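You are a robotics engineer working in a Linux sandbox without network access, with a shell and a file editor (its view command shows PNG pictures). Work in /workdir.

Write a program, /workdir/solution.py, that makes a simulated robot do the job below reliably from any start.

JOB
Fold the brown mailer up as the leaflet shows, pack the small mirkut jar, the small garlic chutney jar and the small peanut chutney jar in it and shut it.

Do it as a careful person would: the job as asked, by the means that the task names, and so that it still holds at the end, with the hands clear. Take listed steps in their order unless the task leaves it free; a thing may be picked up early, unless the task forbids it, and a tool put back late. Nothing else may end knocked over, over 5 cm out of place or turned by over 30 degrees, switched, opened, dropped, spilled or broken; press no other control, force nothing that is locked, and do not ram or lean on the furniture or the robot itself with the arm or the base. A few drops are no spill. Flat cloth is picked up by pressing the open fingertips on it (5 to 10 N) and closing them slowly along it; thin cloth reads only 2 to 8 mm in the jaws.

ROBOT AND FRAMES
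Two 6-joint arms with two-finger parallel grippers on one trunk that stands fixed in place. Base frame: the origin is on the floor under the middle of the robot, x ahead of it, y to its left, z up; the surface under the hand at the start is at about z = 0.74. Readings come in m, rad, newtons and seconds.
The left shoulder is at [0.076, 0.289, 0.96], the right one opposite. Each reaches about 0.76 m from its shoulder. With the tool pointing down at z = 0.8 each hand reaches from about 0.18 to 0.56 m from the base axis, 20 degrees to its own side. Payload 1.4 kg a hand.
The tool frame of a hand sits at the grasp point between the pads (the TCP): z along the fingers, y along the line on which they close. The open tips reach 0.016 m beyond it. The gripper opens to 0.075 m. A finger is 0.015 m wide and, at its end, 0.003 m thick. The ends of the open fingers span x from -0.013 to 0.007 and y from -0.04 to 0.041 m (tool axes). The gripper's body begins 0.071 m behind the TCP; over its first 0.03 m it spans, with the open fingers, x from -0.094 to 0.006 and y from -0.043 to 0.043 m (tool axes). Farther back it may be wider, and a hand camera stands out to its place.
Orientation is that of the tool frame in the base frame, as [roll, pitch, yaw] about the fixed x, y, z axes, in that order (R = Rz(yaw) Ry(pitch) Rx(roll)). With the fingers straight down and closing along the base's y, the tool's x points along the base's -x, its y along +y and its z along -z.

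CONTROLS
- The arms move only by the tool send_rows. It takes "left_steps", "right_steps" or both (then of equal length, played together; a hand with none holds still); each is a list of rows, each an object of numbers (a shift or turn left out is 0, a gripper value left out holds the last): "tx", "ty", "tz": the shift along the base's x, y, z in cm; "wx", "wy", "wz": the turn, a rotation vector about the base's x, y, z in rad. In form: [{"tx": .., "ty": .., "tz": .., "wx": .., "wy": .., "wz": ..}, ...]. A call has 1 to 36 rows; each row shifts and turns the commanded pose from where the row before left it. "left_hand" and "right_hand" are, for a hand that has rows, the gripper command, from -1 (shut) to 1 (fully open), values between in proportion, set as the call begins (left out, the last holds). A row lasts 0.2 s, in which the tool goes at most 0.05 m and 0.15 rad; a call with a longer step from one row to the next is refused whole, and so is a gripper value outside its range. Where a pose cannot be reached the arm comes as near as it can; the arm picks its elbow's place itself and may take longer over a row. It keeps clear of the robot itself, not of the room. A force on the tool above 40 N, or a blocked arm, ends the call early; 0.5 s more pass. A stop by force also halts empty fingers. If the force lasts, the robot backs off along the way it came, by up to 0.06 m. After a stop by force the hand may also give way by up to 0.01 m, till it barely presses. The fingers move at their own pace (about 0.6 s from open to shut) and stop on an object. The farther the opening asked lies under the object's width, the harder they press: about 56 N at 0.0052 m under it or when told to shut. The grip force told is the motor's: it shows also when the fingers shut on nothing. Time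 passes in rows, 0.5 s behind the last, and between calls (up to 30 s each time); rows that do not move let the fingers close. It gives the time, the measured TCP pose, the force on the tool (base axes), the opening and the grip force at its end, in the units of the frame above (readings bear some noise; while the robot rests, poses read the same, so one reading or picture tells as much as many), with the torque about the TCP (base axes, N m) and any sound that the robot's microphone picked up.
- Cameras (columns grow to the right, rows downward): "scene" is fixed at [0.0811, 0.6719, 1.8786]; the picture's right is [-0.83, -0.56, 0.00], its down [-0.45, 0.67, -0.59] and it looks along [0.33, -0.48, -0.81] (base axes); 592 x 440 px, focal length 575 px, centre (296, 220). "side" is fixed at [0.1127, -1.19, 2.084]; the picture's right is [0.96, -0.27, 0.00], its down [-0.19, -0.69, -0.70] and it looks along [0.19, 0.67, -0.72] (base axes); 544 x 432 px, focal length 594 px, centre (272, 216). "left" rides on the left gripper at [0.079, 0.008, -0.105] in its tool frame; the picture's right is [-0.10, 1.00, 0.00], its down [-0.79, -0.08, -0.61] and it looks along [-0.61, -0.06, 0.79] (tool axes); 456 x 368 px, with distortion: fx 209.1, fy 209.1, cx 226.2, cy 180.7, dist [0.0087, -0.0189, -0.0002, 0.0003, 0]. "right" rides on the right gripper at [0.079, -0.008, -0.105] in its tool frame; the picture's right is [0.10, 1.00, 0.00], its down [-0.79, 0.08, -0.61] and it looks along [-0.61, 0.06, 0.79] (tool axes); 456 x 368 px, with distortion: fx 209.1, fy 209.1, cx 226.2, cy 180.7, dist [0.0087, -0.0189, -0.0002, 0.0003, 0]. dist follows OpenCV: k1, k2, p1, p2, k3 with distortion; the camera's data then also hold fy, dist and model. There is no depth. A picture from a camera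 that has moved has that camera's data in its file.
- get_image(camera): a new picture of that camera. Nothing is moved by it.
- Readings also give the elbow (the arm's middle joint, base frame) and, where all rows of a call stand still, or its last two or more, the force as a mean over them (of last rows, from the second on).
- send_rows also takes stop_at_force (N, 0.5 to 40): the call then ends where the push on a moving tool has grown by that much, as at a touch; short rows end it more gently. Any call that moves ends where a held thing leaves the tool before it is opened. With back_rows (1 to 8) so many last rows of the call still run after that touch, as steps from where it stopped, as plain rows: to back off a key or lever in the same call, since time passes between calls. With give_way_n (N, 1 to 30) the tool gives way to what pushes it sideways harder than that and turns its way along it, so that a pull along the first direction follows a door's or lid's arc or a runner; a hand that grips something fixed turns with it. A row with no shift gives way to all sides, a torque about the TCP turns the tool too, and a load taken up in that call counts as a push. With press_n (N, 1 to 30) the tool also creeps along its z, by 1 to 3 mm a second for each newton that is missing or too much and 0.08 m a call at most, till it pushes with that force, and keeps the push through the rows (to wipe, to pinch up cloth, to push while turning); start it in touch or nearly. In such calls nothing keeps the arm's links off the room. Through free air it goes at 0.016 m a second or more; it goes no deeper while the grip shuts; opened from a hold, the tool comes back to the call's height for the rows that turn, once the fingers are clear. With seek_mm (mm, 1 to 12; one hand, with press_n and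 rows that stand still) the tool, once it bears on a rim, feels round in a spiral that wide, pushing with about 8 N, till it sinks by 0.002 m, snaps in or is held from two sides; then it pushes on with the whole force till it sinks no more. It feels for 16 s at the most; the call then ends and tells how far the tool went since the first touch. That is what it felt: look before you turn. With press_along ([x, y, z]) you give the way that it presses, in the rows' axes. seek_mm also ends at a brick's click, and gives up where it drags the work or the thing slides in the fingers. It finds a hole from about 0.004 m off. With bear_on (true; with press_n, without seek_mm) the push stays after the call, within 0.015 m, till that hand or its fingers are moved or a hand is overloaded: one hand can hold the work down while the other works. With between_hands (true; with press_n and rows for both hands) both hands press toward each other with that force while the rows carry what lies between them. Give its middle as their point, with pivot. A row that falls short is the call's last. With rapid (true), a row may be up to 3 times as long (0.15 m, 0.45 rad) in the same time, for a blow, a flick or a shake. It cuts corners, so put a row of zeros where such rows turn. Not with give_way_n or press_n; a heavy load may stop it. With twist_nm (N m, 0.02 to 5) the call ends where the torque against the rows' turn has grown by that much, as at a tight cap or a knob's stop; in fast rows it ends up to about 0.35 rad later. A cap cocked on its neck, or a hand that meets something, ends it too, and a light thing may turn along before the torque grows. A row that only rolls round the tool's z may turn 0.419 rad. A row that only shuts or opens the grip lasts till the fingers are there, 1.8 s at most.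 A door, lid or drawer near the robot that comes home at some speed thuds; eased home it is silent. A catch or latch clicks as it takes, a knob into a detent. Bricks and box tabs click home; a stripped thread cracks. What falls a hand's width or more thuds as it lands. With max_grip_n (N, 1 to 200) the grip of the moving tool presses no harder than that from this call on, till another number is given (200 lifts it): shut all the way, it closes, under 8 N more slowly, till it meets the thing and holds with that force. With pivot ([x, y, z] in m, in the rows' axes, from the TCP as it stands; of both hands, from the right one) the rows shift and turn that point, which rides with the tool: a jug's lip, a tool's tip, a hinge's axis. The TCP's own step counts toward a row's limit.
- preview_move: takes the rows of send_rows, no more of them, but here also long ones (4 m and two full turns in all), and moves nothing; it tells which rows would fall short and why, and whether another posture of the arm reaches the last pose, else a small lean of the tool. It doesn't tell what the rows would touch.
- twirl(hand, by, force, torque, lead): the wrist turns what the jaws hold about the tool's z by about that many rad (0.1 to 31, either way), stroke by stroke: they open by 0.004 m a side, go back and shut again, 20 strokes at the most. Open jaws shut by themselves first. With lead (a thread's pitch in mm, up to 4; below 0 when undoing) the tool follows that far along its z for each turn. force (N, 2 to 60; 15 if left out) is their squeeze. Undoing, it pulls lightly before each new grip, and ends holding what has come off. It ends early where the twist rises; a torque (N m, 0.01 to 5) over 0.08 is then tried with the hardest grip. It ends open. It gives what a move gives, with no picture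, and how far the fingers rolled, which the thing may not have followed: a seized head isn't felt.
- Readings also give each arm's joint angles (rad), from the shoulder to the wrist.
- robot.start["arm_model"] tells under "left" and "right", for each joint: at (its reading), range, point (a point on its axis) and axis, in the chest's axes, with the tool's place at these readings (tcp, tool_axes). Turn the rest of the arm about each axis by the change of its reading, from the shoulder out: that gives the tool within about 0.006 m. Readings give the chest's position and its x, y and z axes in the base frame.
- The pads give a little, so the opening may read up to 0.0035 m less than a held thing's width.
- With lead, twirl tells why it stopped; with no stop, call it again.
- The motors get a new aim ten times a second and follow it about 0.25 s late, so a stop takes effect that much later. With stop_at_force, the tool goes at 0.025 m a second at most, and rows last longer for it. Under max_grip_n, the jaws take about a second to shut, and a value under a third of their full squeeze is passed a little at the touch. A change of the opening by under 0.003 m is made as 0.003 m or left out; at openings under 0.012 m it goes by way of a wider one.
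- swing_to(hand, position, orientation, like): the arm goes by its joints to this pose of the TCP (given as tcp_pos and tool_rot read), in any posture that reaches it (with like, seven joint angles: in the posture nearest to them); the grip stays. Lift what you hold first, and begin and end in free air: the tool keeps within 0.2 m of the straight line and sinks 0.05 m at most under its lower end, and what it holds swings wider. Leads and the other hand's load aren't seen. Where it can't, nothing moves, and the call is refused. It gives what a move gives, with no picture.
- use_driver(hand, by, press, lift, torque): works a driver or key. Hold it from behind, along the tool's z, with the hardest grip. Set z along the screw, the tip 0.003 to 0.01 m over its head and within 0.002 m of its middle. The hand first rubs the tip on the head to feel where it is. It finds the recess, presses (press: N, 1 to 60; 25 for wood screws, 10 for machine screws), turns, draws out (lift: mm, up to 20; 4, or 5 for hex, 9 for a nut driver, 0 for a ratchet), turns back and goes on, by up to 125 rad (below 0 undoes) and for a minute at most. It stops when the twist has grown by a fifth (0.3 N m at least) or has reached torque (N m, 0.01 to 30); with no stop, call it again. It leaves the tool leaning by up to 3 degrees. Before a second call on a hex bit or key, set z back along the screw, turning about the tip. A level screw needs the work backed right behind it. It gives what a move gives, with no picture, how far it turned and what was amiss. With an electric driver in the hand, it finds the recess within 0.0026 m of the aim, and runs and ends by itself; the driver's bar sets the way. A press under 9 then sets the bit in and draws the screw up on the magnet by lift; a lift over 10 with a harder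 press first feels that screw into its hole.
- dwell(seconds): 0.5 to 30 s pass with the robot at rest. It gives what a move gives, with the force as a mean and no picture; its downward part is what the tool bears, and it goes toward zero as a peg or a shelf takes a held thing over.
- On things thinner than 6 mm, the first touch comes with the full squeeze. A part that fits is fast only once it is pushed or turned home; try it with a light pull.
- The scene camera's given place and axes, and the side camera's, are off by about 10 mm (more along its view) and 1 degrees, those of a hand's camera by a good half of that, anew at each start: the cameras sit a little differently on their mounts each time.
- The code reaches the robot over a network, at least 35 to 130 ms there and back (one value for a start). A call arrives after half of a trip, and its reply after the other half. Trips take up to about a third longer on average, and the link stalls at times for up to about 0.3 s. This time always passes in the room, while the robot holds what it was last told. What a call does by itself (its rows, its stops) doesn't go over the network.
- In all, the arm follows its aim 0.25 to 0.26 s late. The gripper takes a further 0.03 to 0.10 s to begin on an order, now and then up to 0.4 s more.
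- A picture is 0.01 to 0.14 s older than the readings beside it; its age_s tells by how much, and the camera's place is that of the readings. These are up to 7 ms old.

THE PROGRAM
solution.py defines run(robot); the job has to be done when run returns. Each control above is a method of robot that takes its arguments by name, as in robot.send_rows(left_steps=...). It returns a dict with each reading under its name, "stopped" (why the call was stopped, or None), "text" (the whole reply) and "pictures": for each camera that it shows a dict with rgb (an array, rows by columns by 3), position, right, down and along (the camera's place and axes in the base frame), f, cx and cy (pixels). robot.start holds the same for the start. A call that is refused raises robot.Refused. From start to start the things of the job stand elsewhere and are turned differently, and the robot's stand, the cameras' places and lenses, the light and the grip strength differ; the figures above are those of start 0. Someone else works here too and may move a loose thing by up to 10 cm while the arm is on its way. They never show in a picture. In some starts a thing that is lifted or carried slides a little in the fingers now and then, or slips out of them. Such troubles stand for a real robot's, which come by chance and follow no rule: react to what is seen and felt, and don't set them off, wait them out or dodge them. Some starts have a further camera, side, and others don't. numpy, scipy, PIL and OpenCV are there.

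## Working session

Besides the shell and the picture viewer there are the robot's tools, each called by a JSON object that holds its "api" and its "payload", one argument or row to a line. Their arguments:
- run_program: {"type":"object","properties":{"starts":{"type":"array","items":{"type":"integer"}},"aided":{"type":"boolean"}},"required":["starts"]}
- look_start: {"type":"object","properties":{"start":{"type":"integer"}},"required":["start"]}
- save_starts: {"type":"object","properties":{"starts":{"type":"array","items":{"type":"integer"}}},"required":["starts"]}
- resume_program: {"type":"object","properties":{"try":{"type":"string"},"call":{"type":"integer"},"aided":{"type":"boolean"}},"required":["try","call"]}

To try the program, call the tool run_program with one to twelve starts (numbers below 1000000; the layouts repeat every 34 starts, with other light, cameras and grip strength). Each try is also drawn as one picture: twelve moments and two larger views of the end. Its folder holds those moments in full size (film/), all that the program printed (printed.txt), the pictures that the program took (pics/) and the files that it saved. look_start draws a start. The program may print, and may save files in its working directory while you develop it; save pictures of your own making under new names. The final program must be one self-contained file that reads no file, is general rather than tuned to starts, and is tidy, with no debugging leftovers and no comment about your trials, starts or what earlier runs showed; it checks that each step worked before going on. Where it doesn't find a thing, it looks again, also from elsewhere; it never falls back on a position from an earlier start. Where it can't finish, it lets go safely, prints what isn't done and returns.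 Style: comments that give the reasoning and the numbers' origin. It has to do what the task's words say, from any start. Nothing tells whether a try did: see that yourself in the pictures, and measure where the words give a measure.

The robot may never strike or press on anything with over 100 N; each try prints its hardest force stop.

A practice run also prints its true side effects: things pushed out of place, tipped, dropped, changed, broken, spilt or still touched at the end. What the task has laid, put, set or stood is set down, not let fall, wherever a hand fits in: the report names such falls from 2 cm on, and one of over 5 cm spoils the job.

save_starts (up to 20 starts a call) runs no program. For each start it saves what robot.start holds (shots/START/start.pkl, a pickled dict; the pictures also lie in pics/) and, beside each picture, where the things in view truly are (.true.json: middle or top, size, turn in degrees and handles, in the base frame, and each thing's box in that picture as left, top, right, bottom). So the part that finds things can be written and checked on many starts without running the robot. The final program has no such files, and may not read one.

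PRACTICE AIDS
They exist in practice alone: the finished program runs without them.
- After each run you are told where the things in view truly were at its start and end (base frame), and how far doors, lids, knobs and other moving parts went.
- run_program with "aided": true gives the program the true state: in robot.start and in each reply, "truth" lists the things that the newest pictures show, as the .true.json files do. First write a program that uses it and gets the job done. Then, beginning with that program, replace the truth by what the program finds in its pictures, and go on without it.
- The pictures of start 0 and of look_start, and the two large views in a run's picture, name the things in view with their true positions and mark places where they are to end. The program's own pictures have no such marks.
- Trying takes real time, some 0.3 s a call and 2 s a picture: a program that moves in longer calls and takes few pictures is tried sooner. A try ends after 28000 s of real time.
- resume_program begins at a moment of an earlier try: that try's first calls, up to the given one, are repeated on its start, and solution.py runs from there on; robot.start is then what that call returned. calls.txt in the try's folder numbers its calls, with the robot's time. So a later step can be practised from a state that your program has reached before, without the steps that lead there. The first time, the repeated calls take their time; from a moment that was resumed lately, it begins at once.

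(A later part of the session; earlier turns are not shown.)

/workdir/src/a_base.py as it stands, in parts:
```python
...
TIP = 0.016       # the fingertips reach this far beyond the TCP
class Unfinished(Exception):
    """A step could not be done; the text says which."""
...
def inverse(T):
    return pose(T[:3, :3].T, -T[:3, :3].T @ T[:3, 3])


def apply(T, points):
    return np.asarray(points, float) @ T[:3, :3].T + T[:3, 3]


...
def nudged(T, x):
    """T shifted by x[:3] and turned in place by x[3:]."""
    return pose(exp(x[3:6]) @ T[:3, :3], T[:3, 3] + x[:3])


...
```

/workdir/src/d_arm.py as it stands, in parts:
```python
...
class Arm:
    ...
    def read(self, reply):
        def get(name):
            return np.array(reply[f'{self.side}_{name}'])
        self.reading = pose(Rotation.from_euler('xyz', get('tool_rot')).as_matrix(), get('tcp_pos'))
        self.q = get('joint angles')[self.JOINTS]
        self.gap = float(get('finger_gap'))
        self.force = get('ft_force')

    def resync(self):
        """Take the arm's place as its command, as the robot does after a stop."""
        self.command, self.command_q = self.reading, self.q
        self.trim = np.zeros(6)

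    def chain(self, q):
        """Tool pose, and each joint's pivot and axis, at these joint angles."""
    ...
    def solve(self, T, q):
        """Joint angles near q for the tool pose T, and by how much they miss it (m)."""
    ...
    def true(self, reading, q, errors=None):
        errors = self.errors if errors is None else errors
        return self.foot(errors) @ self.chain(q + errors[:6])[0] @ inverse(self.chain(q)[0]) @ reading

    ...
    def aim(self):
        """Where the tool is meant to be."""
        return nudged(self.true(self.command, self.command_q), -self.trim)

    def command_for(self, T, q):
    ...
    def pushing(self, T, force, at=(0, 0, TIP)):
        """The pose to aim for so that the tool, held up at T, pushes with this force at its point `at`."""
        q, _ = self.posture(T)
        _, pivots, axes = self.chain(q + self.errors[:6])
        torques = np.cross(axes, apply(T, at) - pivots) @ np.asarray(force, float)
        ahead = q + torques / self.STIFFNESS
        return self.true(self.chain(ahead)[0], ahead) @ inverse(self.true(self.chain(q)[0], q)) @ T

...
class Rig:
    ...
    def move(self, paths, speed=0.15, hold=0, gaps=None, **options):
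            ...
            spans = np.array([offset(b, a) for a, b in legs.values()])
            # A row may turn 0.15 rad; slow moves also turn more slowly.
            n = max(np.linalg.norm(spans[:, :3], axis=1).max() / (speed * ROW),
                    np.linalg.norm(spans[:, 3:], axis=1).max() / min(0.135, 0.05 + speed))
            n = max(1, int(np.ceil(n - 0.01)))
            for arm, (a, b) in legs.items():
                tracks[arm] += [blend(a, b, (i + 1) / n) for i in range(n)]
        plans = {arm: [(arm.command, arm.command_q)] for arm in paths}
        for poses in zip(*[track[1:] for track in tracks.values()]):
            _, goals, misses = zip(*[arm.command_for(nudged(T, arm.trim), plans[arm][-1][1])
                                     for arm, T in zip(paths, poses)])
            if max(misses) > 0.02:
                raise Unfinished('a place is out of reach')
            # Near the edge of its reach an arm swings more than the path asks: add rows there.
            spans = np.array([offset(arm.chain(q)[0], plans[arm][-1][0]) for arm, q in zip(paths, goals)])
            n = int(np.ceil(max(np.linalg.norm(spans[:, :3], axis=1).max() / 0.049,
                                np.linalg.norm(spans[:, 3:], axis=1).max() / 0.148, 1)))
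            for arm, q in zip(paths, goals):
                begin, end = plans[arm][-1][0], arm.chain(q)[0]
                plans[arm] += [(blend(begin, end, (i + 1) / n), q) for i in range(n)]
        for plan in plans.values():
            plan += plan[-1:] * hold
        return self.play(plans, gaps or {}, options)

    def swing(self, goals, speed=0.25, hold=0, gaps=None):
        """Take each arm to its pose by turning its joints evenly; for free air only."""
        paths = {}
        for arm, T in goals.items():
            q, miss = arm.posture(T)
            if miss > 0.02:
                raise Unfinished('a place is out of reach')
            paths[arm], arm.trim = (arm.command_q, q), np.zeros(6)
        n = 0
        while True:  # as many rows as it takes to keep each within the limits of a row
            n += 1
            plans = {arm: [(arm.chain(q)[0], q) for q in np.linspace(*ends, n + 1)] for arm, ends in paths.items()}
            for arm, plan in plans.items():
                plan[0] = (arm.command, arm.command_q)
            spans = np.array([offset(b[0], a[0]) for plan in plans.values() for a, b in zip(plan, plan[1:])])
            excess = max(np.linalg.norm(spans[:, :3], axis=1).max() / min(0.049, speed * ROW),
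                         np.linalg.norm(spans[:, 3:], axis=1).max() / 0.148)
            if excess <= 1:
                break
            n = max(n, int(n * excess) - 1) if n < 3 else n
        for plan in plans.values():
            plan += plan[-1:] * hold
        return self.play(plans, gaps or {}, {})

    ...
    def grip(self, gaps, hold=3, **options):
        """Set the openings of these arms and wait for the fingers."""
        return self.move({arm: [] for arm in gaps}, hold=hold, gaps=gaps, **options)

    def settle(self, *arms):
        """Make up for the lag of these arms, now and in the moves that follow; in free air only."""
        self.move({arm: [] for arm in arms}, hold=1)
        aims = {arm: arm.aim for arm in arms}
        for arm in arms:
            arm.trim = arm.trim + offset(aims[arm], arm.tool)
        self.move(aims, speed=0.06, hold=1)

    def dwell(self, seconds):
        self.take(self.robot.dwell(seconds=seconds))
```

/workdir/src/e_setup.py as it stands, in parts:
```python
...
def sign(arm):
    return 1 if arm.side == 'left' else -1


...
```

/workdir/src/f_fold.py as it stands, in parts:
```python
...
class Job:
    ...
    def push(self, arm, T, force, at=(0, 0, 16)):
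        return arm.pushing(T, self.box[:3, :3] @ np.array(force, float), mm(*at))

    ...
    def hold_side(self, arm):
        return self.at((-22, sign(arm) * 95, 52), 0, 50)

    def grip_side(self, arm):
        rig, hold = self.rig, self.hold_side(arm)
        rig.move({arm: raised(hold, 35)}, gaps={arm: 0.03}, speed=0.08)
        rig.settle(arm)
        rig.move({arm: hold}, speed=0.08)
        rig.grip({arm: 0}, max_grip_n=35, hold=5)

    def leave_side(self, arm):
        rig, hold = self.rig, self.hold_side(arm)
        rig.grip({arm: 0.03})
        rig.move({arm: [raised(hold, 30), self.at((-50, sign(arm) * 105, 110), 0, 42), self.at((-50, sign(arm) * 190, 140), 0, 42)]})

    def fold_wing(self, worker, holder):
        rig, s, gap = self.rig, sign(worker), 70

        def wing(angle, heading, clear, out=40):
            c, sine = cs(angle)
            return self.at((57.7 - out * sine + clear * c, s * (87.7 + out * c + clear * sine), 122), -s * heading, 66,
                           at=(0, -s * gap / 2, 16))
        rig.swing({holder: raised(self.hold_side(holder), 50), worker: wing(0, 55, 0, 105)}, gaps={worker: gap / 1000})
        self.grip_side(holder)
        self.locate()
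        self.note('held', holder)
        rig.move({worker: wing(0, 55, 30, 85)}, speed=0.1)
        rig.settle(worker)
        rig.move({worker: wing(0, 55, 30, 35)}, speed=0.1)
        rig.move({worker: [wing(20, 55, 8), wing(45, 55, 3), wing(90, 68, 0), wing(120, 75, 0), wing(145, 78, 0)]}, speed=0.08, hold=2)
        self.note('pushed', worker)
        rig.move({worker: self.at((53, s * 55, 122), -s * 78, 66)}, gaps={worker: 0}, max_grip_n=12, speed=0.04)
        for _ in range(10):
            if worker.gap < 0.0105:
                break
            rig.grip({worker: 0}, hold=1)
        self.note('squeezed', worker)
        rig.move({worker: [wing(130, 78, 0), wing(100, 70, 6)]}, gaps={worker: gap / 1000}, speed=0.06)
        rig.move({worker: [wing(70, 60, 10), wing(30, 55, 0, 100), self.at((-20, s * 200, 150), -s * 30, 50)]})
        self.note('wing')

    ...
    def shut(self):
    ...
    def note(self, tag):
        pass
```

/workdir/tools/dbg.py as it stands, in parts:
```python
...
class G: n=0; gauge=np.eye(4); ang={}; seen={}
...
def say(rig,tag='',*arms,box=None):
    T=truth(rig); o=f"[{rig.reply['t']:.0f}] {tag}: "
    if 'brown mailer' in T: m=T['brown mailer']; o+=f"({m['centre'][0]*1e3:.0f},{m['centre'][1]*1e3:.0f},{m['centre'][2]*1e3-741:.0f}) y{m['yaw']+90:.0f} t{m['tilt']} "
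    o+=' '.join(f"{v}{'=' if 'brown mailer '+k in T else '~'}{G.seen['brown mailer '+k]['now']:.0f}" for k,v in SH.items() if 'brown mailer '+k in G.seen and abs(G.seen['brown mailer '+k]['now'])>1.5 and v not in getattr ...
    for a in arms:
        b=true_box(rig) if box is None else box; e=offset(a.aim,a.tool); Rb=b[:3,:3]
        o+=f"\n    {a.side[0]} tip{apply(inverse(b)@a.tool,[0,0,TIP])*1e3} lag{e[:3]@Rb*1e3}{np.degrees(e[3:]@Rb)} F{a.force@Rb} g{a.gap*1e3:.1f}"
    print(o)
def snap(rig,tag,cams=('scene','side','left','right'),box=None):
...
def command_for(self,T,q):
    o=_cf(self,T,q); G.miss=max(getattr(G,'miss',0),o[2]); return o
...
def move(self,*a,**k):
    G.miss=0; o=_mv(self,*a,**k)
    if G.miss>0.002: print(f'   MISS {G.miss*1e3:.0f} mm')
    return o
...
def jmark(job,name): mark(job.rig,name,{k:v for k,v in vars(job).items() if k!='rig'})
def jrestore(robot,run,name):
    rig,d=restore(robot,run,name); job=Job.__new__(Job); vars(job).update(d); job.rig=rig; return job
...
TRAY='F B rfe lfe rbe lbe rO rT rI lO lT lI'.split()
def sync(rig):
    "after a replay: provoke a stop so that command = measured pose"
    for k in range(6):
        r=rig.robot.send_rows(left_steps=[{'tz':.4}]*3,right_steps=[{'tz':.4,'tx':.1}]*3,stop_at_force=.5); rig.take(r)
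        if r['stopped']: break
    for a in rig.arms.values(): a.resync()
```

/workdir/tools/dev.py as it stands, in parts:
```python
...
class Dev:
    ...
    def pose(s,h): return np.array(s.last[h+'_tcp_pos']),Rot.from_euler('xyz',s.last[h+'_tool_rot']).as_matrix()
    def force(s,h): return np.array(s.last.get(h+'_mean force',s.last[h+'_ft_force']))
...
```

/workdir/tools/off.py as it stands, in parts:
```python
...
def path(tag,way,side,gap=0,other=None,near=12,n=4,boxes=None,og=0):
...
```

```bash
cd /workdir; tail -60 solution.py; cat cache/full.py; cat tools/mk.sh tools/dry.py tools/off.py
```

```text
    def __init__(s,r,n=0): s._r=r; G.calls=n; s.start=r.start; s.Refused=r.Refused
    def __getattr__(s,k):
        f=getattr(s._r,k)
        def g(*a,**kw): G.calls+=1; return f(*a,**kw)
        return g
def mark(rig,name,*state):
    d={k:v for k,v in vars(rig).items() if k not in('robot','arms','left','right')}
    pickle.dump((d,{s:vars(a) for s,a in rig.arms.items()},state,G.calls,G.gauge,G.seen),open(f'mark_{name}.pkl','wb')); print(f'== {name} call {G.calls}')
def restore(robot,run,name):
    import glob
    d,arms,state,n,G.gauge,G.seen=pickle.load(open(glob.glob(f'/workdir/runs/{run}_*/mark_{name}.pkl')[0],'rb'))
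    rig=Rig.__new__(Rig); vars(rig).update(d); rig.arms={s:Arm.__new__(Arm) for s in arms}
    for s in arms: vars(rig.arms[s]).update(arms[s])
    for a in rig.arms.values(): a.trim=getattr(a,'trim',np.zeros(6)); a.limits[2,0]=.35
    rig.left,rig.right=rig.arms.values(); rig.robot=Counted(robot,n)
    if 'truth' in robot.start: rig.reply['truth']=robot.start['truth']
    return (rig,*state)
up=lambda T,z: pose(p=z*Z/1e3)@T
cs=lambda a:(np.cos(np.radians(a)),np.sin(np.radians(a)))

def _locate(self):
    self.box=true_box(self.rig); self.angles=true_angles(self.rig)
Job.locate=_locate
Job.note=lambda self,tag,*arms: say(self.rig,tag,*arms,box=self.box)
def jmark(job,name): mark(job.rig,name,{k:v for k,v in vars(job).items() if k!='rig'})
def jrestore(robot,run,name):
    rig,d=restore(robot,run,name); job=Job.__new__(Job); vars(job).update(d); job.rig=rig; return job
def ang(rig,*k): a=true_angles(rig); return ' '.join(f"{n}={a[LONG[n]]:.1f}" for n in k if LONG[n] in a)

def _find_jar(self,name):
    t=G.seen[f'small {name} jar']; return apply(G.gauge,np.array(t['centre'])-[0,0,.022])
Job.find_jar=_find_jar
def jars(job):
    b=inverse(true_box(job.rig))@G.gauge
    print('   jars',[(apply(b,t['centre'])*1e3,t.get('tilt')) for k,t in G.seen.items() if k.endswith(' jar') and 'small' in k])

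TRAY='F B rfe lfe rbe lbe rO rT rI lO lT lI'.split()
def sync(rig):
    "after a replay: provoke a stop so that command = measured pose"
    for k in range(6):
        r=rig.robot.send_rows(left_steps=[{'tz':.4}]*3,right_steps=[{'tz':.4,'tx':.1}]*3,stop_at_force=.5); rig.take(r)
        if r['stopped']: break
    for a in rig.arms.values(): a.resync()
def run(robot):
    rig=Rig(robot); G.check=False; rng=np.random.default_rng(int(startno())); out=[]
    rig.move({a:hand((.36,sign(a)*.33,.97),sign(a)*-10,20) for a in rig.arms.values()},speed=.2)
    q0={a:a.command_q.copy() for a in rig.arms.values()}
    for k in range(36):
        plans={}; n=int(rng.integers(3,9))
        for a in rig.arms.values():
            if k%3==0: q=q0[a]+rng.uniform(-1,1,6)*[.25,.25,.25,.35,.5,.9]; n=14
            else: q=a.command_q+rng.uniform(-1,1,6)*np.array([.02,.02,.02,.06,.06,.1])*(2 if k%3==1 else .7)
            plans[a]=q
        n=max(n,*[int(np.abs(q-a.command_q).sum()/.14)+1 for a,q in plans.items()])
        prev={a:(a.command_q,a.q) for a in plans}
        rig.play({a:[(a.command,a.command_q)]+[(a.chain(x)[0],x) for x in np.linspace(a.command_q,q,n+1)[1:]] for a,q in plans.items()},{},{})
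        first={a:a.q for a in plans}
        if k%2: rig.move({a:[] for a in plans},hold=3)
        out+=[(a.side,k,n,*prev[a],a.command_q,first[a],a.q) for a in plans]
    pickle.dump(out,open('fric.pkl','wb'))
def run(robot):
    rig,box=setup(robot); job=Job(rig,box); L,R=rig.left,rig.right
    job.drag(on_table(.42,.125,0)); job.locate()
    job.raise_front(); jmark(job,'front')
    job.locate(); job.raise_back(); jmark(job,'back')
    for W,K in ((R,L),(L,R)):
        job.locate(); job.fold_back_ear(W,K); job.locate(); job.fold_front_ear(W,K)
    jmark(job,'ears')
    for W,K in ((R,L),(L,R)):
        job.locate(); job.lift_side(W,K); job.roll_side(W,K); jmark(job,W.side)
    G.hide=TRAY[1:]; print('clicks',rig.clicks)
    if rig.clicks<4: return
    rig.move({R:job.at((-30,-150,170),30,20)})
    rig.swing({L:parked(L)})
    for name,y in (('mirkut',51),('garlic chutney',0),('peanut chutney',-51)):
        job.locate(); job.pack_jar(name,y); jars(job)
    snap(rig,'packed'); jmark(job,'packed')
    job.locate(); job.fold_tuck(); snap(rig,'tuck'); jmark(job,'tuck')
    job.locate(); job.fold_wing(R,L); job.leave_side(L)
    job.locate(); job.fold_wing(L,R); job.leave_side(R); snap(rig,'wings'); jmark(job,'wings')
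    job.locate(); job.shut(); snap(rig,'end')
#!/bin/bash
cd /workdir; cat src/*.py tools/dbg.py - > solution.py; python3 -m py_compile solution.py
"kinematic dry run: job=dry(x,y,yaw); then call steps. Reports MISS/CLOSE/DECK/LOW and joint margins"
exec(open('/workdir/tools/off.py').read())
import os; os.makedirs('/tmp/dry',exist_ok=True); os.chdir('/tmp/dry')
class Fake:
    Refused=RuntimeError
    def __init__(s): s.start=FR.start; s.r={k:v for k,v in s.start.items() if k not in('pictures','arm_model')}; s.r['stopped']=None; s.k=Rig(FR); s.margin={}
    def send_rows(s,**kw):
        s.r=dict(s.r); s.r.pop('heard',None)
        for sd,a in s.k.arms.items():
            for st in kw.get(sd+'_steps',[]):
                d=np.array([st[k] for k in('tx','ty','tz','wx','wy','wz')])/[100,100,100,1,1,1]
                assert np.linalg.norm(d[:3])<=.0501 and np.linalg.norm(d[3:])<=.1501,d
                a.command=nudged(a.command,d); a.command_q,m=a.solve(a.command,a.command_q)
                g=np.minimum(a.command_q-a.limits[:,0],a.limits[:,1]-a.command_q); s.margin[sd]=min(s.margin.get(sd,(9,0)),(g.min(),g.argmin()+1))
            s.r[sd+'_tcp_pos']=a.command[:3,3]; s.r[sd+'_tool_rot']=Rotation.from_matrix(a.command[:3,:3]).as_euler('xyz'); s.r[sd+'_joint angles']=np.insert(a.command_q,2,0)
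            if sd+'_hand' in kw: s.r[sd+'_finger_gap']=max(getattr(s,'held',.003),(kw[sd+'_hand']+1)/2*MAX_GAP)
        s.r['t']+=.5+.2*max(len(kw.get(k,[])) for k in('left_steps','right_steps')); return s.r
    def dwell(s,seconds): s.r=dict(s.r,t=s.r['t']+seconds); return s.r
def dry(x,y,yaw=0,quiet=True):
    f=Fake(); rig=Rig(f); job=Job(rig,on_table(x,y,yaw)); job.angles={'front':84,'back':82}
    job.locate=lambda *a,**k:None
    def note(tag,*a):
        o=' '.join(f"{k[0]}:j{j}={np.degrees(m):.0f}" for k,(m,j) in f.margin.items() if m<.1); f.margin={}
        if o or not quiet: print(f'  [{f.r["t"]:.0f}] {tag} {o}')
    job.note=note; rig.swing({a:parked(a) for a in rig.arms.values()}); return job
exec(open('/workdir/tools/lib.py').read()); exec(open('/workdir/tools/dbg.py').read())
class FR: start=shot(0)[0]
rig=Rig(FR); L,R=rig.left,rig.right
BOXES=[on_table(*b) for b in((.39,.12,0),(.43,.12,0),(.39,.18,0))]
def chk(tag,gl=0,gr=0,fl=None,fr=None,**P):
    o=tag+': '
    for b in BOXES:
        C=[];C0=[]
        for k,T in P.items():
            a=L if k=='l' else R; f=fl if k=='l' else fr; W=b@T if f is None else a.pushing(b@T,f); q,m=a.posture(W); mg=np.minimum(q-a.limits[:,0],a.limits[:,1]-q); 
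            o+=f"{k}:"+(f"MISS{m*1e3:.0f}" if m>1e-3 else f"j{mg.argmin()+1}={np.degrees(mg.min()):.0f}")+' '; C.append(cloud(a,W,gl if k=='l' else gr,q)); C0.append(cloud(a,b@T,gl if k=='l' else gr,a.posture(b@T)[0]))
        dk=min(map(deck,C))
        if dk<.02: o+=f'DECK{dk*1e3:.0f} '
        if len(C)==2: o+=f"d{clear(*C)*1e3:.0f}/{clear(*C0)*1e3:.0f} "
        o+='| '
    print(o,'low',[int(apply(T,_B)[:,2].min()*1e3) for T in P.values()])
def h(p,*a,**k): return hand(mm(*p),*a,**k)
def _fill(p):
    o=(p.outline[:,:2]*1e3).astype('f'); lo,hi=o.min(0),o.max(0)
    g=[(x,y) for x in np.arange(lo[0],hi[0],5) for y in np.arange(lo[1],hi[1],5) if cv2.pointPolygonTest(o,(float(x),float(y)),False)>=0]
    g+=[tuple(a+(b-a)*t) for a,b in zip(o,np.roll(o,-1,0)) for t in np.linspace(0,1,max(2,int(np.linalg.norm(b-a)/4)))]
    return np.array([mm(x,y,1.5) for x,y in g])
FILL={n:_fill(p) for n,p in PANELS.items()}; ABBR={v:k for k,v in LONG.items()}; ABBR['bottom']='base'
_chk=chk
def chk(tag,gl=0,gr=0,fl=None,fr=None,A=None,near=10,**P):
    _chk(tag,gl,gr,fl,fr,**P)
    if A is None: return
    fr_=fold({LONG[k]:v for k,v in A.items()}); b=BOXES[0]; o=''
    for k,T in P.items():
        a=L if k=='l' else R; C=apply(inverse(b),cloud(a,b@T,gl if k=='l' else gr,a.posture(b@T)[0])); nb,nf=len(_B),2*len(_F)
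        for part,Q in (('body',C[:nb]),('finger',C[nb:nb+nf]),('arm',C[nb+nf:])):
            t=cKDTree(Q)
            for n,F in FILL.items():
                W=apply(fr_[n],F); d,i=t.query(W,distance_upper_bound=near/1e3); j=d.argmin()
                if d[j]<1: o+=f" {k}.{part}-{ABBR[n]}:{d[j]*1e3:.0f}"+(f"@{apply(inverse(T),Q[i[j]])[2]*1e3-16:.0f}" if part=='finger' else '')
    print('      card',o)

def path(tag,way,side,gap=0,other=None,near=12,n=4,boxes=None,og=0):
    "way: [(T, angles dict)], in box frame"
    a,o=(L,R) if side=='l' else (R,L); best={}; out=tag+': '
    pts=[(blend(A,B,t),{k:(1-t)*aa.get(k,0)+t*ab.get(k,0) for k in {*aa,*ab}},i+t) for i,((A,aa),(B,ab)) in enumerate(zip(way,way[1:])) for t in np.arange(n)/n]+[(*way[-1],len(way)-1)]
    for bi,b in enumerate(boxes or BOXES):
        q=a.posture(b@pts[0][0])[0]; mg=(9,0,0); miss=0; dk=hh=1; low=1
        CO=cloud(o,b@other,og,o.posture(b@other)[0])[::2] if other is not None else None
        for T,A,t in pts:
            _,q,m=a.command_for(b@T,q); miss=max(miss,m); g=np.minimum(q-a.limits[:,0],a.limits[:,1]-q); mg=min(mg,(g.min(),g.argmin()+1,t))
            C=cloud(a,b@T,gap,q); dk=min(dk,deck(C)); low=min(low,C[:len(_B),2].min()-TABLE)
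            if CO is not None: hh=min(hh,clear(CO,C[::3]))
            if bi: continue
            fr=fold({LONG[k]:v for k,v in A.items()}); C=apply(inverse(b),C); nb,nf=len(_B),2*len(_F)
            for part,Q in (('body',C[:nb]),('fing',C[nb:nb+nf]),('arm',C[nb+nf:])):
                tr=cKDTree(Q)
                for nm,F in FILL.items():
                    d,i=tr.query(apply(fr[nm],F),distance_upper_bound=near/1e3); j=d.argmin()
                    if d[j]<1: best.setdefault(f'{part}-{ABBR[nm]}',[]).append((round(d[j]*1e3),t))
        out+=(f'MISS{miss*1e3:.0f} ' if miss>1e-3 else '')+f'j{mg[1]}={np.degrees(mg[0]):.0f}@{mg[2]} '+(f'DECK{dk*1e3:.0f} ' if dk<.025 else '')+(f'hands{hh*1e3:.0f} ' if hh<.1 else '')+'| '
    print(out+f'low {low*1e3:.0f}\n     '+'  '.join(f'{k}:{min(v)[0]}@{min(v)[1]}({v[0][1]}-{v[-1][1]})' for k,v in best.items()))
```

{"api": "run_program", "payload": {
  "starts": [0,5],
  "aided": true
}}

```text
start 0: the program ran to its end; ended at 109 s after 55 calls; force stops 0; side effects: none; picture: runs/066_start0/film.png
truly, at the start (base frame, m): brown mailer middle [0.384, 0.118, 0.741], turned -84.0 degrees; small mirkut jar middle [0.551, -0.104, 0.766], turned -152.0 degrees; brown mailer inside top [0.388, 0.118, 0.743], turned -84.0 degrees; small garlic chutney jar middle [0.563, -0.185, 0.766], turned -152.0 degrees; small peanut chutney jar middle [0.575, -0.266, 0.766], turned -152.0 degrees; brown mailer front wall middle [0.295, 0.108, 0.741], turned to 0.0 degrees (shut 90.0, open 0.0); brown mailer right front ear middle [0.309, -0.011, 0.741], turned to -0.0 degrees (shut 90.0, open 0.0); brown mailer right outer wall middle [0.398, -0.014, 0.741], turned to -0.0 degrees (shut 90.0, open 0.0); brown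 mailer left front ear middle [0.283, 0.228, 0.741], turned to -0.0 degrees (shut 90.0, open 0.0); brown mailer right wall top middle [0.402, -0.05, 0.741], turned to 0.0 degrees (shut 90.0, open 0.0); brown mailer back wall middle [0.474, 0.127, 0.741], turned to -0.0 degrees (shut 90.0, open 0.0); brown mailer left outer wall middle [0.37, 0.249, 0.741], turned to -0.0 degrees (shut 90.0, open 0.0); brown mailer right back ear middle [0.485, 0.008, 0.741], turned to 0.0 degrees (shut 90.0, open 0.0); rice tin middle [0.365, -0.585, 0.762], turned -90.0 degrees; brown mailer right inner wall middle [0.406, -0.086, 0.741], turned to 0.0 degrees (shut 90.0, open 0.0); brown mailer left wall top middle [0.366, 0.286, 0.741], turned to 0.0 degrees (shut 90.0, open 0.0)
truly, at the end (base frame, m): brown mailer middle [0.384, 0.118, 0.741], turned -84.0 degrees; small mirkut jar middle [0.551, -0.104, 0.766], turned -152.0 degrees; brown mailer inside top [0.388, 0.118, 0.743], turned -84.0 degrees; small garlic chutney jar middle [0.563, -0.185, 0.766], turned -152.0 degrees; small peanut chutney jar middle [0.575, -0.266, 0.766], turned -152.0 degrees; brown mailer left inner wall middle [0.362, 0.322, 0.741], turned to 0.0 degrees (shut 90.0, open 0.0); brown mailer left wall top middle [0.366, 0.286, 0.741], turned to 0.0 degrees (shut 90.0, open 0.0); brown mailer left front ear middle [0.283, 0.228, 0.741], turned to -0.0 degrees (shut 90.0, open 0.0); brown mailer left outer wall middle [0.37, 0.249, 0.741], turned to -0.0 degrees (shut 90.0, open 0.0); brown mailer left back ear middle [0.459, 0.246, 0.741], turned to 0.0 degrees (shut 90.0, open 0.0); brown mailer front wall middle [0.295, 0.108, 0.741], turned to 0.0 degrees (shut 90.0, open 0.0); brown mailer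 right inner wall middle [0.406, -0.086, 0.741], turned to 0.0 degrees (shut 90.0, open 0.0); brown mailer left lid wing middle [0.55, 0.248, 0.741], turned to 0.0 degrees (shut 90.0, open 0.0); brown mailer back wall middle [0.474, 0.127, 0.741], turned to -0.0 degrees (shut 90.0, open 0.0); jar tray middle [0.563, -0.185, 0.747], turned -82.0 degrees; brown mailer right wall top middle [0.402, -0.05, 0.741], turned to 0.0 degrees (shut 90.0, open 0.0)
truly, parts that move: brown mailer front wall turns from 90 (shut) to 0 (open) degrees: 0 at the start, 0 to 0 on the way, 0 at the end; brown mailer right front ear turns from 90 (shut) to 0 (open) degrees: -0 at the start, -0 to -0 on the way, -0 at the end; brown mailer right outer wall turns from 90 (shut) to 0 (open) degrees: -0 at the start, -0 to -0 on the way, -0 at the end; brown mailer left front ear turns from 90 (shut) to 0 (open) degrees: -0 at the start, -0 to -0 on the way, -0 at the end; brown mailer right wall top turns from 90 (shut) to 0 (open) degrees: 0 at the start, 0 to 0 on the way, 0 at the end; brown mailer back wall turns from 90 (shut) to 0 (open) degrees: -0 at the start, -0 to -0 on the way, -0 at the end; brown mailer left outer wall turns from 90 (shut) to 0 (open) degrees: -0 at the start, -0 to -0 on the way, -0 at the end; brown mailer right back ear turns from 90 (shut) to 0 (open) degrees: 0 at the start, 0 to 0 on the way, 0 at the end

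start 5: the program ran to its end; ended at 110 s after 55 calls; force stops 0; side effects: none; picture: runs/066_start5/film.png
truly, at the start (base frame, m): brown mailer middle [0.391, 0.145, 0.741], turned -100.0 degrees; small mirkut jar middle [0.428, -0.191, 0.766], turned -104.0 degrees; brown mailer inside top [0.395, 0.145, 0.743], turned -100.0 degrees; small garlic chutney jar middle [0.496, -0.237, 0.766], turned -104.0 degrees; small peanut chutney jar middle [0.564, -0.282, 0.766], turned -104.0 degrees; brown mailer right front ear middle [0.283, 0.043, 0.741], turned to -0.0 degrees (shut 90.0, open 0.0); brown mailer front wall middle [0.303, 0.161, 0.741], turned to 0.0 degrees (shut 90.0, open 0.0); brown mailer right outer wall middle [0.368, 0.015, 0.741], turned to -0.0 degrees (shut 90.0, open 0.0); brown mailer right wall top middle [0.361, -0.021, 0.741], turned to 0.0 degrees (shut 90.0, open 0.0); rice tin middle [0.365, -0.585, 0.762], turned -90.0 degrees; brown mailer right inner wall middle [0.355, -0.056, 0.741], turned to 0.0 degrees (shut 90.0, open 0.0); brown mailer left front ear middle [0.325, 0.279, 0.741], turned to -0.0 degrees (shut 90.0, open 0.0); brown mailer right back ear middle [0.457, 0.012, 0.741], turned to 0.0 degrees (shut 90.0, open 0.0); brown mailer back wall middle [0.48, 0.13, 0.741], turned to -0.0 degrees (shut 90.0, open 0.0); brown mailer left outer wall middle [0.414, 0.275, 0.741], turned to -0.0 degrees (shut 90.0, open 0.0); top lunch tin middle [0.505, -0.585, 0.762], turned -90.0 degrees
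truly, at the end (base frame, m): brown mailer middle [0.391, 0.145, 0.741], turned -100.0 degrees; small mirkut jar middle [0.428, -0.191, 0.766], turned -104.0 degrees; brown mailer inside top [0.395, 0.145, 0.743], turned -100.0 degrees; small garlic chutney jar middle [0.496, -0.237, 0.766], turned -104.0 degrees; small peanut chutney jar middle [0.564, -0.282, 0.766], turned -104.0 degrees; brown mailer left front ear middle [0.325, 0.279, 0.741], turned to -0.0 degrees (shut 90.0, open 0.0); brown mailer left outer wall middle [0.414, 0.275, 0.741], turned to -0.0 degrees (shut 90.0, open 0.0); brown mailer left wall top middle [0.421, 0.312, 0.741], turned to 0.0 degrees (shut 90.0, open 0.0); brown mailer left inner wall middle [0.427, 0.347, 0.741], turned to 0.0 degrees (shut 90.0, open 0.0); brown mailer front wall middle [0.303, 0.161, 0.741], turned to 0.0 degrees (shut 90.0, open 0.0); brown mailer left back ear middle [0.499, 0.248, 0.741], turned to 0.0 degrees (shut 90.0, open 0.0); jar tray middle [0.496, -0.237, 0.747], turned -34.0 degrees; brown mailer back wall middle [0.48, 0.13, 0.741], turned to -0.0 degrees (shut 90.0, open 0.0); brown mailer right inner wall middle [0.355, -0.056, 0.741], turned to 0.0 degrees (shut 90.0, open 0.0); brown mailer left lid wing middle [0.586, 0.224, 0.741], turned to 0.0 degrees (shut 90.0, open 0.0); rice tin middle [0.365, -0.585, 0.762], turned -90.0 degrees
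truly, parts that move: brown mailer right front ear turns from 90 (shut) to 0 (open) degrees: -0 at the start, -0 to -0 on the way, -0 at the end; brown mailer front wall turns from 90 (shut) to 0 (open) degrees: 0 at the start, 0 to 0 on the way, 0 at the end; brown mailer right outer wall turns from 90 (shut) to 0 (open) degrees: -0 at the start, -0 to -0 on the way, -0 at the end; brown mailer right wall top turns from 90 (shut) to 0 (open) degrees: 0 at the start, 0 to 0 on the way, 0 at the end; brown mailer right inner wall turns from 90 (shut) to 0 (open) degrees: 0 at the start, 0 to 0 on the way, 0 at the end; brown mailer left front ear turns from 90 (shut) to 0 (open) degrees: -0 at the start, -0 to -0 on the way, -0 at the end; brown mailer right back ear turns from 90 (shut) to 0 (open) degrees: 0 at the start, 0 to 0 on the way, 0 at the end; brown mailer back wall turns from 90 (shut) to 0 (open) degrees: -0 at the start, -0 to -0 on the way, -0 at the end
```

```bash
cd /workdir; cat > /tmp/fr.py <<'E'
import pickle,numpy as np
np.set_printoptions(precision=1,suppress=True,linewidth=200)
for st in (0,5):
    D=pickle.load(open(f'runs/066_start{st}/fric.pkl','rb'))
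    for side in ('left','right'):
        d=[x for x in D if x[0]==side]
        dq=np.array([x[5]-x[3] for x in d]); lag=np.array([x[5]-x[7] for x in d]); lag1=np.array([x[5]-x[6] for x in d]); Q=np.array([x[5] for x in d])
        big=np.array([x[1]%3==0 for x in d])
        print(st,side)
        for j in range(6):
            m=np.abs(dq[:,j])>(.04 if j<3 else .1)
            A=np.c_[np.sign(dq[m,j]),np.ones(m.sum())]; c=np.linalg.lstsq(A,lag[m,j],rcond=None)[0]; r=lag[m,j]-A@c
            print('  j',j+1,'n',m.sum(),'w,bias mrad',c*1e3,'rms',round(r.std()*1e3,1),'creep',np.round((lag1-lag)[:,j].std()*1e3,2))
        if st==0 and side=='left':
            for x,a,b in zip(d,dq,lag): print(x[1],a*1e3,b*1e3)
E
python3 /tmp/fr.py
```

```text
0 left
  j 1 n 10 w,bias mrad [ 2.  -1.9] rms 1.8 creep 0.82
  j 2 n 12 w,bias mrad [3.7 0.1] rms 3.0 creep 0.73
  j 3 n 12 w,bias mrad [ 2.5 -1.3] rms 4.6 creep 1.22
  j 4 n 12 w,bias mrad [2.1 1.3] rms 3.5 creep 0.46
  j 5 n 12 w,bias mrad [4.6 0.4] rms 2.2 creep 0.57
  j 6 n 18 w,bias mrad [ 5.  -0.7] rms 2.8 creep 0.73
0 [-115.1 -229.5 -241.7  219.3  412.8  191.9] [-6.6 -8.4  3.2 -3.3  3.  -0.2]
1 [-37.3  18.4 -25.9  87.2  10.  -80.1] [-3.9 -0.  -2.8  5.8 -1.1 -7.3]
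2 [ 13.9  13.5   5.2  12.6  15.8 -15.6] [-1.   4.4 -1.6  6.5  1.8 -1.8]
3 [ 355.5  126.6  298.3 -443.8 -344.2 -388. ] [-2.5  4.   3.7 -6.3 -5.5 -5.9]
4 [-20.9  30.1 -35.3 -39.3 -83.9 -19.9] [-4.3  4.1 -3.6 -3.6 -7.4 -3.7]
5 [  2.2  -5.6   4.8 -25.2  37.1 -18.9] [-2.1 -5.5  6.2 -9.9  3.7 -8.6]
6 [-138.3  294.2  219.2  161.3  210.2  325.9] [-2.4  1.7  9.4 -0.6  8.   5.2]
7 [ -30.8   18.3   34.2  112.3 -116.5  145.5] [-5.2  7.  -2.4  6.7 -1.5 -1.3]
8 [ -7.5   8.5  11.9 -19.6   3.3  -8. ] [-0.7  7.4  0.5 -5.9 -0.2 -2.3]
9 [-263.8 -145.3 -264.1  235.7 -578.4  481.6] [-4.5 -5.9 -1.7  2.8 -2.7  8.3]
10 [ 31.  -21.9 -30.  -50.8  20.7  21.6] [ 7.6 -1.8 -6.7 -2.   6.   6.9]
11 [ 12.9  -3.7   1.5   7.9  29.3 -49.6] [ 0.4 -1.5 -2.3 -0.1  3.2 -3.7]
12 [ 130.6 -314.1   98.5 -415.8  586.6  212.5] [ 2.  -1.6 -2.8  0.1  3.9  0.7]
13 [ 38.1  22.1 -15.3 -55.2  87.1 152.5] [ 2.2  4.5 -8.1 -1.1  9.   5.2]
14 [  4.7  12.8  11.9  20.9  30.3 -35.4] [-2.1  3.3  0.9  3.7 -0.7 -6.2]
15 [   55.4   215.   -225.9   210.9  -296.7 -1655.9] [ 1.2  4.3 -7.   5.6 -2.3 -4. ]
16 [-25.   13.8 -24.4  18.6  24.5 185. ] [-1.8  2.1 -1.4 -0.7  2.2  6.9]
17 [  6.3 -11.5  -2.9  31.4  -2.3  57.8] [-2.5 -0.5 -4.3  4.6 -1.1  2.7]
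18 [ -13.7 -209.7  267.1 -195.6  165.2  425.8] [-5.2 -1.1 -3.2 -1.   3.1  3.5]
19 [ -0.9  39.1 -25.4 111.1  72.2  -7.5] [-4.1  1.  -5.6  4.1  0.3 -4. ]
20 [-4.9 13.8  7.9 -1.2 -6.5 52.9] [-6.   2.8  2.3  0.9 -4.2  2.9]
21 [-129.8   46.5 -110.7   46.5 -664.  -141.5] [-4.8  7.3 -7.3  5.4 -9.2 -2.6]
22 [ 27.5  -6.1  38.4 113.8   0.9 101.4] [-3.3  3.2  3.   4.1 -1.3  2.8]
23 [  2.  -11.4  -3.  -35.8  -2.  -10. ] [-1.3  2.8 -7.  -0.7 -1.3 -5.2]
24 [ 149.5 -143.6  111.7  -58.6  714.5  134. ] [ 1.2 -6.8  5.7 -3.3  6.2  6.8]
25 [  -4.9    7.1  -29.8   54.3  -52.8 -123.8] [-3.7  2.3 -3.1  2.  -2.6 -9. ]
26 [ -9.1   4.9  -3.8 -14.3  37.3 -42.1] [ -6.8   3.2  -2.  -10.3  -0.3 -12.1]
27 [-166.5  246.8 -316.    60.8  -93.7  370.8] [-1.3  4.  -6.   3.5 -1.   3.8]
28 [-27.8   7.2  15.7 -87.2 -45.   86.4] [ -6.1   4.2   2.7 -11.7  -6.    3.1]
29 [ -6.8 -12.  -13.5   6.7 -25.9  66.6] [-3.9 -0.8 -4.8 -0.  -5.9  4.7]
30 [ -35.2  -97.7  251.6 -119.9 -605.2 -966.6] [-3.1  2.5 -5.2  4.1 -4.2 -6.9]
31 [ 25.9  14.5  27.   61.8  45.9 165.2] [ 3.8  2.9 -2.2  2.9  1.7  8.3]
32 [ 12.3 -11.3 -13.9 -14.9  41.2 -32.9] [ 0.1 -2.4 -6.1 -9.   6.  -1.6]
33 [207.7 312.2 145.5 199.1 760.7 655.2] [-1.2  1.8  0.5  7.2  5.7  5.6]
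34 [ 13.8  20.8 -31.2  30.  -20.7  45.7] [-4.4 -1.4 -1.8  1.2 -3.9 -0.8]
35 [ -7.6   5.5   5.5 -25.6  39.6  24. ] [-7.   4.1 -6.3 -0.4  9.7  0.2]
0 right
  j 1 n 11 w,bias mrad [ 2.5 -0.4] rms 2.2 creep 0.66
  j 2 n 9 w,bias mrad [ 2.1 -2.9] rms 3.2 creep 0.87
  j 3 n 10 w,bias mrad [-1.7 -0.7] rms 3.9 creep 0.81
  j 4 n 9 w,bias mrad [ 4.9 -0.3] rms 4.5 creep 1.03
  j 5 n 10 w,bias mrad [5.1 0.9] rms 2.0 creep 0.69
  j 6 n 17 w,bias mrad [ 3.6 -1.5] rms 3.3 creep 0.63
5 left
  j 1 n 11 w,bias mrad [ 4. -0.] rms 3.4 creep 0.66
  j 2 n 8 w,bias mrad [ 2.8 -3.3] rms 3.5 creep 0.57
  j 3 n 11 w,bias mrad [ 6.5 -0.5] rms 2.4 creep 0.0
  j 4 n 15 w,bias mrad [3.  0.5] rms 4.4 creep 0.57
  j 5 n 16 w,bias mrad [ 4.7 -1. ] rms 3.2 creep 0.33
  j 6 n 16 w,bias mrad [4.  2.1] rms 2.2 creep 0.66
5 right
  j 1 n 12 w,bias mrad [2.1 4.7] rms 3.0 creep 1.04
  j 2 n 10 w,bias mrad [3.1 1.1] rms 4.7 creep 0.16
  j 3 n 10 w,bias mrad [ 3.3 -4.6] rms 4.4 creep 0.74
  j 4 n 11 w,bias mrad [2.6 2.6] rms 3.2 creep 0.55
  j 5 n 17 w,bias mrad [4.  0.4] rms 3.4 creep 0.95
  j 6 n 18 w,bias mrad [4.2 3.7] rms 3.2 creep 0.75
```

```bash
cd /workdir; cp -r src cache/src_ctx7; python3 - <<'E'
import re
s=open('src/d_arm.py').read()
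s=s.replace("""        self.command, self.command_q = self.reading, self.q
        self.trim = np.zeros(6)
""","""        self.command, self.command_q = self.reading, self.q
        self.load = np.zeros(3)  # the force at the fingertips that the commands make up for
        self.lead = np.zeros(6)  # how far the joints' commands run ahead for it
""")
s=s.replace("""        return nudged(self.true(self.command, self.command_q), -self.trim)
""","""        q = self.command_q - self.lead
        return self.true(self.chain(q)[0] @ inverse(self.chain(self.command_q)[0]) @ self.command, q)

    def levers(self, q, at=(0, 0, TIP)):
        \"\"\"Each joint's torque for a newton along each axis at the tool point `at`.\"\"\"
        T, pivots, axes = self.chain(q + self.errors[:6])
        return np.cross(axes, apply(T, at) - pivots)

    def force_for(self, shift):
        \"\"\"The force at the fingertips that moves them by this much in the soft joints.\"\"\"
        levers = self.levers(self.q)
        # At full stretch the arm is rigid one way; 2000 N/m bounds the answer there.
        return np.linalg.solve(levers.T @ (levers / self.STIFFNESS[:, None]) + np.eye(3) / 2000, shift)

    @property
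    def lag(self):
        \"\"\"From the fingertips to where they are meant to be.\"\"\"
        return apply(self.aim, TIP * Z) - apply(self.tool, TIP * Z)

    @property
    def effort(self):
        \"\"\"The force that the fingertips exert, as the joints' give shows it.\"\"\"
        return self.load + self.force_for(self.lag)
""")
s=s.replace("""        _, pivots, axes = self.chain(q + self.errors[:6])
        torques = np.cross(axes, apply(T, at) - pivots) @ np.asarray(force, float)
        ahead = q + torques / self.STIFFNESS
""","""        ahead = q + self.levers(q, at) @ np.asarray(force, float) / self.STIFFNESS
""")
s=s.replace("""        for poses in zip(*[track[1:] for track in tracks.values()]):
            _, goals, misses = zip(*[arm.command_for(nudged(T, arm.trim), plans[arm][-1][1])
                                     for arm, T in zip(paths, poses)])
            if max(misses) > 0.02:
                raise Unfinished('a place is out of reach')
""","""        for poses in zip(*[track[1:] for track in tracks.values()]):
            goals = []
            for arm, T in zip(paths, poses):
                _, q, miss = arm.command_for(T, plans[arm][-1][1] - arm.lead)
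                if miss > 0.02:
                    raise Unfinished('a place is out of reach')
                arm.lead = arm.levers(q) @ arm.load / arm.STIFFNESS
                goals.append(np.clip(q + arm.lead, *(arm.limits + [0.01, -0.01]).T))
""")
s=s.replace("""            paths[arm], arm.trim = (arm.command_q, q), np.zeros(6)
""","""            paths[arm], arm.load, arm.lead = (arm.command_q, q), np.zeros(3), np.zeros(6)
""")
a=s.index("    def settle(self"); b=s.index("    def dwell(self")
s=s[:a]+'''    def follow(self, paths, most, speed=0.1, gaps=None, **options):
        """As move, but after each pose the arms take up the load that held them back,
        up to `most` newtons, so that they keep to their paths under it."""
        paths = {arm: [path] if isinstance(path, np.ndarray) else list(path) for arm, path in paths.items()}
        for k in range(max(map(len, paths.values()))):
            if not self.move({arm: path[k:k + 1] for arm, path in paths.items()}, speed, gaps=gaps, **options):
                return False
            for arm in paths:
                effort = arm.effort
                arm.load = effort * min(1, most / (np.linalg.norm(effort) + 1e-9))
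        return True

    def settle(self, *arms, most=5, within=0.0015):
        """Bring the fingertips to where they are meant to be, with `most` newtons at most."""
        for _ in range(3):
            if max(np.linalg.norm(arm.lag) for arm in arms) < within:
                break
            for arm in arms:
                effort = arm.effort
                arm.load = effort * min(1, most / (np.linalg.norm(effort) + 1e-9))
            self.move({arm: [] for arm in arms}, hold=1)

'''+s[b:]
open('src/d_arm.py','w').write(s)
d=open('tools/dbg.py').read()
d=d.replace("a.trim=getattr(a,'trim',np.zeros(6));","a.load=getattr(a,'load',np.zeros(3)); a.lead=getattr(a,'lead',np.zeros(6));")
d=d.replace("lag{e[:3]@Rb*1e3}{np.degrees(e[3:]@Rb)} F{a.force@Rb} g{a.gap*1e3:.1f}","lag{a.lag@Rb*1e3}{np.degrees(e[3:]@Rb).round()} E{a.effort@Rb} g{a.gap*1e3:.1f}")
open('tools/dbg.py','w').write(d)
E
cat tools/lib.py; sed -n 1,200p runs/065_start0/printed.txt | tail -50
```

```text
import glob,pickle,json,sys
exec(''.join(open(f).read() for f in sorted(glob.glob('/workdir/src/*.py'))))
np.set_printoptions(precision=3,suppress=True,linewidth=200)
def shot(n):
    s=pickle.load(open(f'/workdir/shots/{n}/start.pkl','rb')); T={}
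    for f in glob.glob(f'/workdir/shots/{n}/pics/*.true.json')+glob.glob(f'/workdir/shots/{n}/*.true.json'):
        j=json.load(open(f)); j=j if isinstance(j,list) else j.get('things',j)
        for t in j: T[t['name']]=t
    return s,T
   extra {'stopped in row 2 (left hand)': "the force on the tool changed by as much as was asked; the commanded pose now lies on the row's line, as far along as the tool got"}
   STOP stopped in row 2 (left hand): the force on the tool changed by as much as was asked; the commanded pose now lies on the row's line, as far along as the tool got
[339] at jar: (438,129,0) y1 t0 F=89
    r tip[ 109.4 -234.2   24.9] lag[-0.5 -0.8 -2.9][-0.   0.2 -0.1] F[ 7.3  4.1 -1.3] g75.0
[344] lifted: (438,129,0) y1 t0 F=89
    r tip[ 103.9 -237.7   93.7] lag[ 4.6  2.6 13.2][ 0.6 -1.4 -0. ] F[ 0.1 -0.3 -1.4] g42.6
[353] down: (438,129,1) y1 t1 F=89
    r tip[ 4.4  1.4 31.1] lag[ -4.1  -1.2 -11. ][-1.   0.8  0. ] F[-4.3 -5.7  0.3] g42.6
   jars [(array([ 6. ,  1.9, 25. ]), 0), (array([ 119.5, -316.1,   26. ]), 0), (array([ 130.1, -397.3,   26. ]), 0)]
== packed call 142
[369] tuck gripped: (437,130,1) y1 t0 F~89
    r tip[ 56.7 -51.1 210.8] lag[-0.3  1.2 -0.6][-0.6 -0.4  0.2] F[-3.5 -2.2  0.9] g2.1
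[372] twisted: (453,136,0) y2 t0 F=89 L=7 T=78
    r tip[ 26.1 -49.5 182.5] lag[ -5.4  -5.2 -35.9][-4.   5.1 -1.3] F[-2.2 -1.6  6.4] g2.1
[375] taken: (453,136,0) y2 t0 F=89 L=7 T=78
    l tip[ 46.8  46.1 186.3] lag[  0.2   1.7 -22.1][ 1.8  1.2 -0.7] F[ 9.3 -0.5  9.9] g50.1
    r tip[ 25.7 -49.4 182.2] lag[ -5.   -5.3 -35.6][-3.8  5.1 -1.4] F[-0.5  0.6  3.7] g2.1
[378] handed over: (454,136,0) y2 t0 F~89 L=8 T=84
    l tip[ 45.5  44.4 180.9] lag[  1.3   3.5 -16.7][ 1.8  0.5 -0.5] F[1.1 0.7 5.8] g50.1
[380] pushed: (474,138,0) y-3 t0 F~89 T=130
    l tip[ 74.   46.9 138.3] lag[ 4.3  5.  -3.7][ 0.9 -0.6  0.1] F[-3.   0.1  1.1] g50.1
[384] squeezed: (446,133,0) y2 t0 F~89 L=2 T=167
    l tip[ 55.5  43.1 139.4] lag[-2.5 -1.1  3.6][-0.3  0.1  0.1] F[10.7 -0.1  0.2] g12.9
[396] held: (445,132,1) y2 t0 F~89 L=2 T=172
    l tip[ 55.6  44.4 139.1] lag[-2.6 -2.4  3.9][-0.2  0.1 -0.1] F[ 0.7 -0.1 -0.9] g7.8
[399] tuck: (446,133,0) y1 t0 F~89 T=104
== tuck call 157
[409] held: (446,133,0) y1 t0 F=90 T=104
    l tip[-21.7  96.3  52.1] lag[-0.3 -1.2  0. ][-0.1  0.4 -0.4] F[-0.4 -0.   0.4] g9.0
[416] pushed: (451,150,0) y4 t0 F=90 rW=74 T~104
    r tip[ 84.7 -82.6 116.5] lag[-14.8  19.9   5. ][ 1.9 -0.3  3.9] F[-2.1 -6.   0.8] g69.3
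[420] squeezed: (451,148,0) y4 t0 F=90 L=3 rW=38 T~104
    r tip[ 65.2 -62.  121.4] lag[-11.5   6.8   0.5][0.5 0.2 2.4] F[ 9.   2.4 -1.7] g0.0
[424] wing: (442,132,0) y-1 t0 F=90 L=2 rW=37 T~104
[436] held: (442,133,1) y-1 t0 F=90 rW=37 T=104
    r tip[-22.2 -95.3  50.4] lag[ 0.3 -0.8  1.6][ 0.3  0.  -0. ] F[-0.3 -0.3  0.9] g9.0
[444] pushed: (447,124,1) y-2 t0 F=90 L=-2 rW=37 lW=121 T~104
    l tip[ 66.4  70.1 117. ] lag[ 2.7 -7.7  4.5][-1.5 -1.3 -1. ] F[-2.8  0.6 -0.2] g69.9
[449] squeezed: (446,125,1) y-2 t0 F=90 L=2 rW=37 lW=172 T~104
    l tip[ 58.8  62.9 117.6] lag[-5.4 -7.6  4. ][-1.7  0.9 -1. ] F[-0.8  1.6  0.1] g8.4
[454] wing: (446,126,1) y-2 t0 F=90 rW=37 lW=90 T=100
== wings call 198
```

```bash
cd /workdir; python3 - <<'E'
s=open('src/d_arm.py').read()
s=s.replace("for k in range(max(map(len, paths.values()))):\n            legs","for k in range(max(1, *map(len, paths.values()))):\n            legs")
open('src/d_arm.py','w').write(s)
s=open('src/f_fold.py').read()
s=s.replace("""        rig.grip({arm: 0}, max_grip_n=35, hold=5)

    def leave_side(self, arm):
        rig, hold = self.rig, self.hold_side(arm)
        rig.grip({arm: 0.03})
""","""        rig.grip({arm: 0}, max_grip_n=35, hold=4)
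        rig.move({arm: self.push(arm, hold, (0, 0, -14))}, speed=0.08)

    def leave_side(self, arm):
        rig, hold = self.rig, self.hold_side(arm)
        rig.move({arm: pose(p=self.box[:3, 3] - self.box[:3, 3]) @ arm.tool}, speed=0.08)
        rig.grip({arm: 0.03})
""")
s=s.replace("""        rig.move({worker: [wing(20, 55, 8), wing(45, 55, 3), wing(90, 68, 0), wing(120, 75, 0), wing(145, 78, 0)]}, speed=0.08, hold=2)
        self.note('pushed', worker)
""","""        for step in ((20, 55, 8), (45, 55, 3), (70, 62, 1), (95, 68, 0), (120, 75, 0), (145, 78, 0)):
            rig.follow({worker: wing(*step)}, 7, speed=0.08)
            self.note(f'w{step[0]}', worker)
        rig.settle(worker, most=7, within=0.004)
        self.note('pushed', worker)
        worker.load = np.zeros(3)
""")
open('src/f_fold.py','w').write(s)
E
tools/mk.sh <<'E'
def run(robot):
    job=jrestore(robot,'065','tuck'); rig=job.rig; L,R=rig.left,rig.right; G.hide=TRAY[1:]
    sync(rig)
    job.locate(); job.fold_wing(R,L); job.leave_side(L)
    job.locate(); job.fold_wing(L,R); job.leave_side(R); snap(rig,'wings'); jmark(job,'wings')
    job.locate(); job.shut(); snap(rig,'end')
E
echo built
```

```text
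built
```

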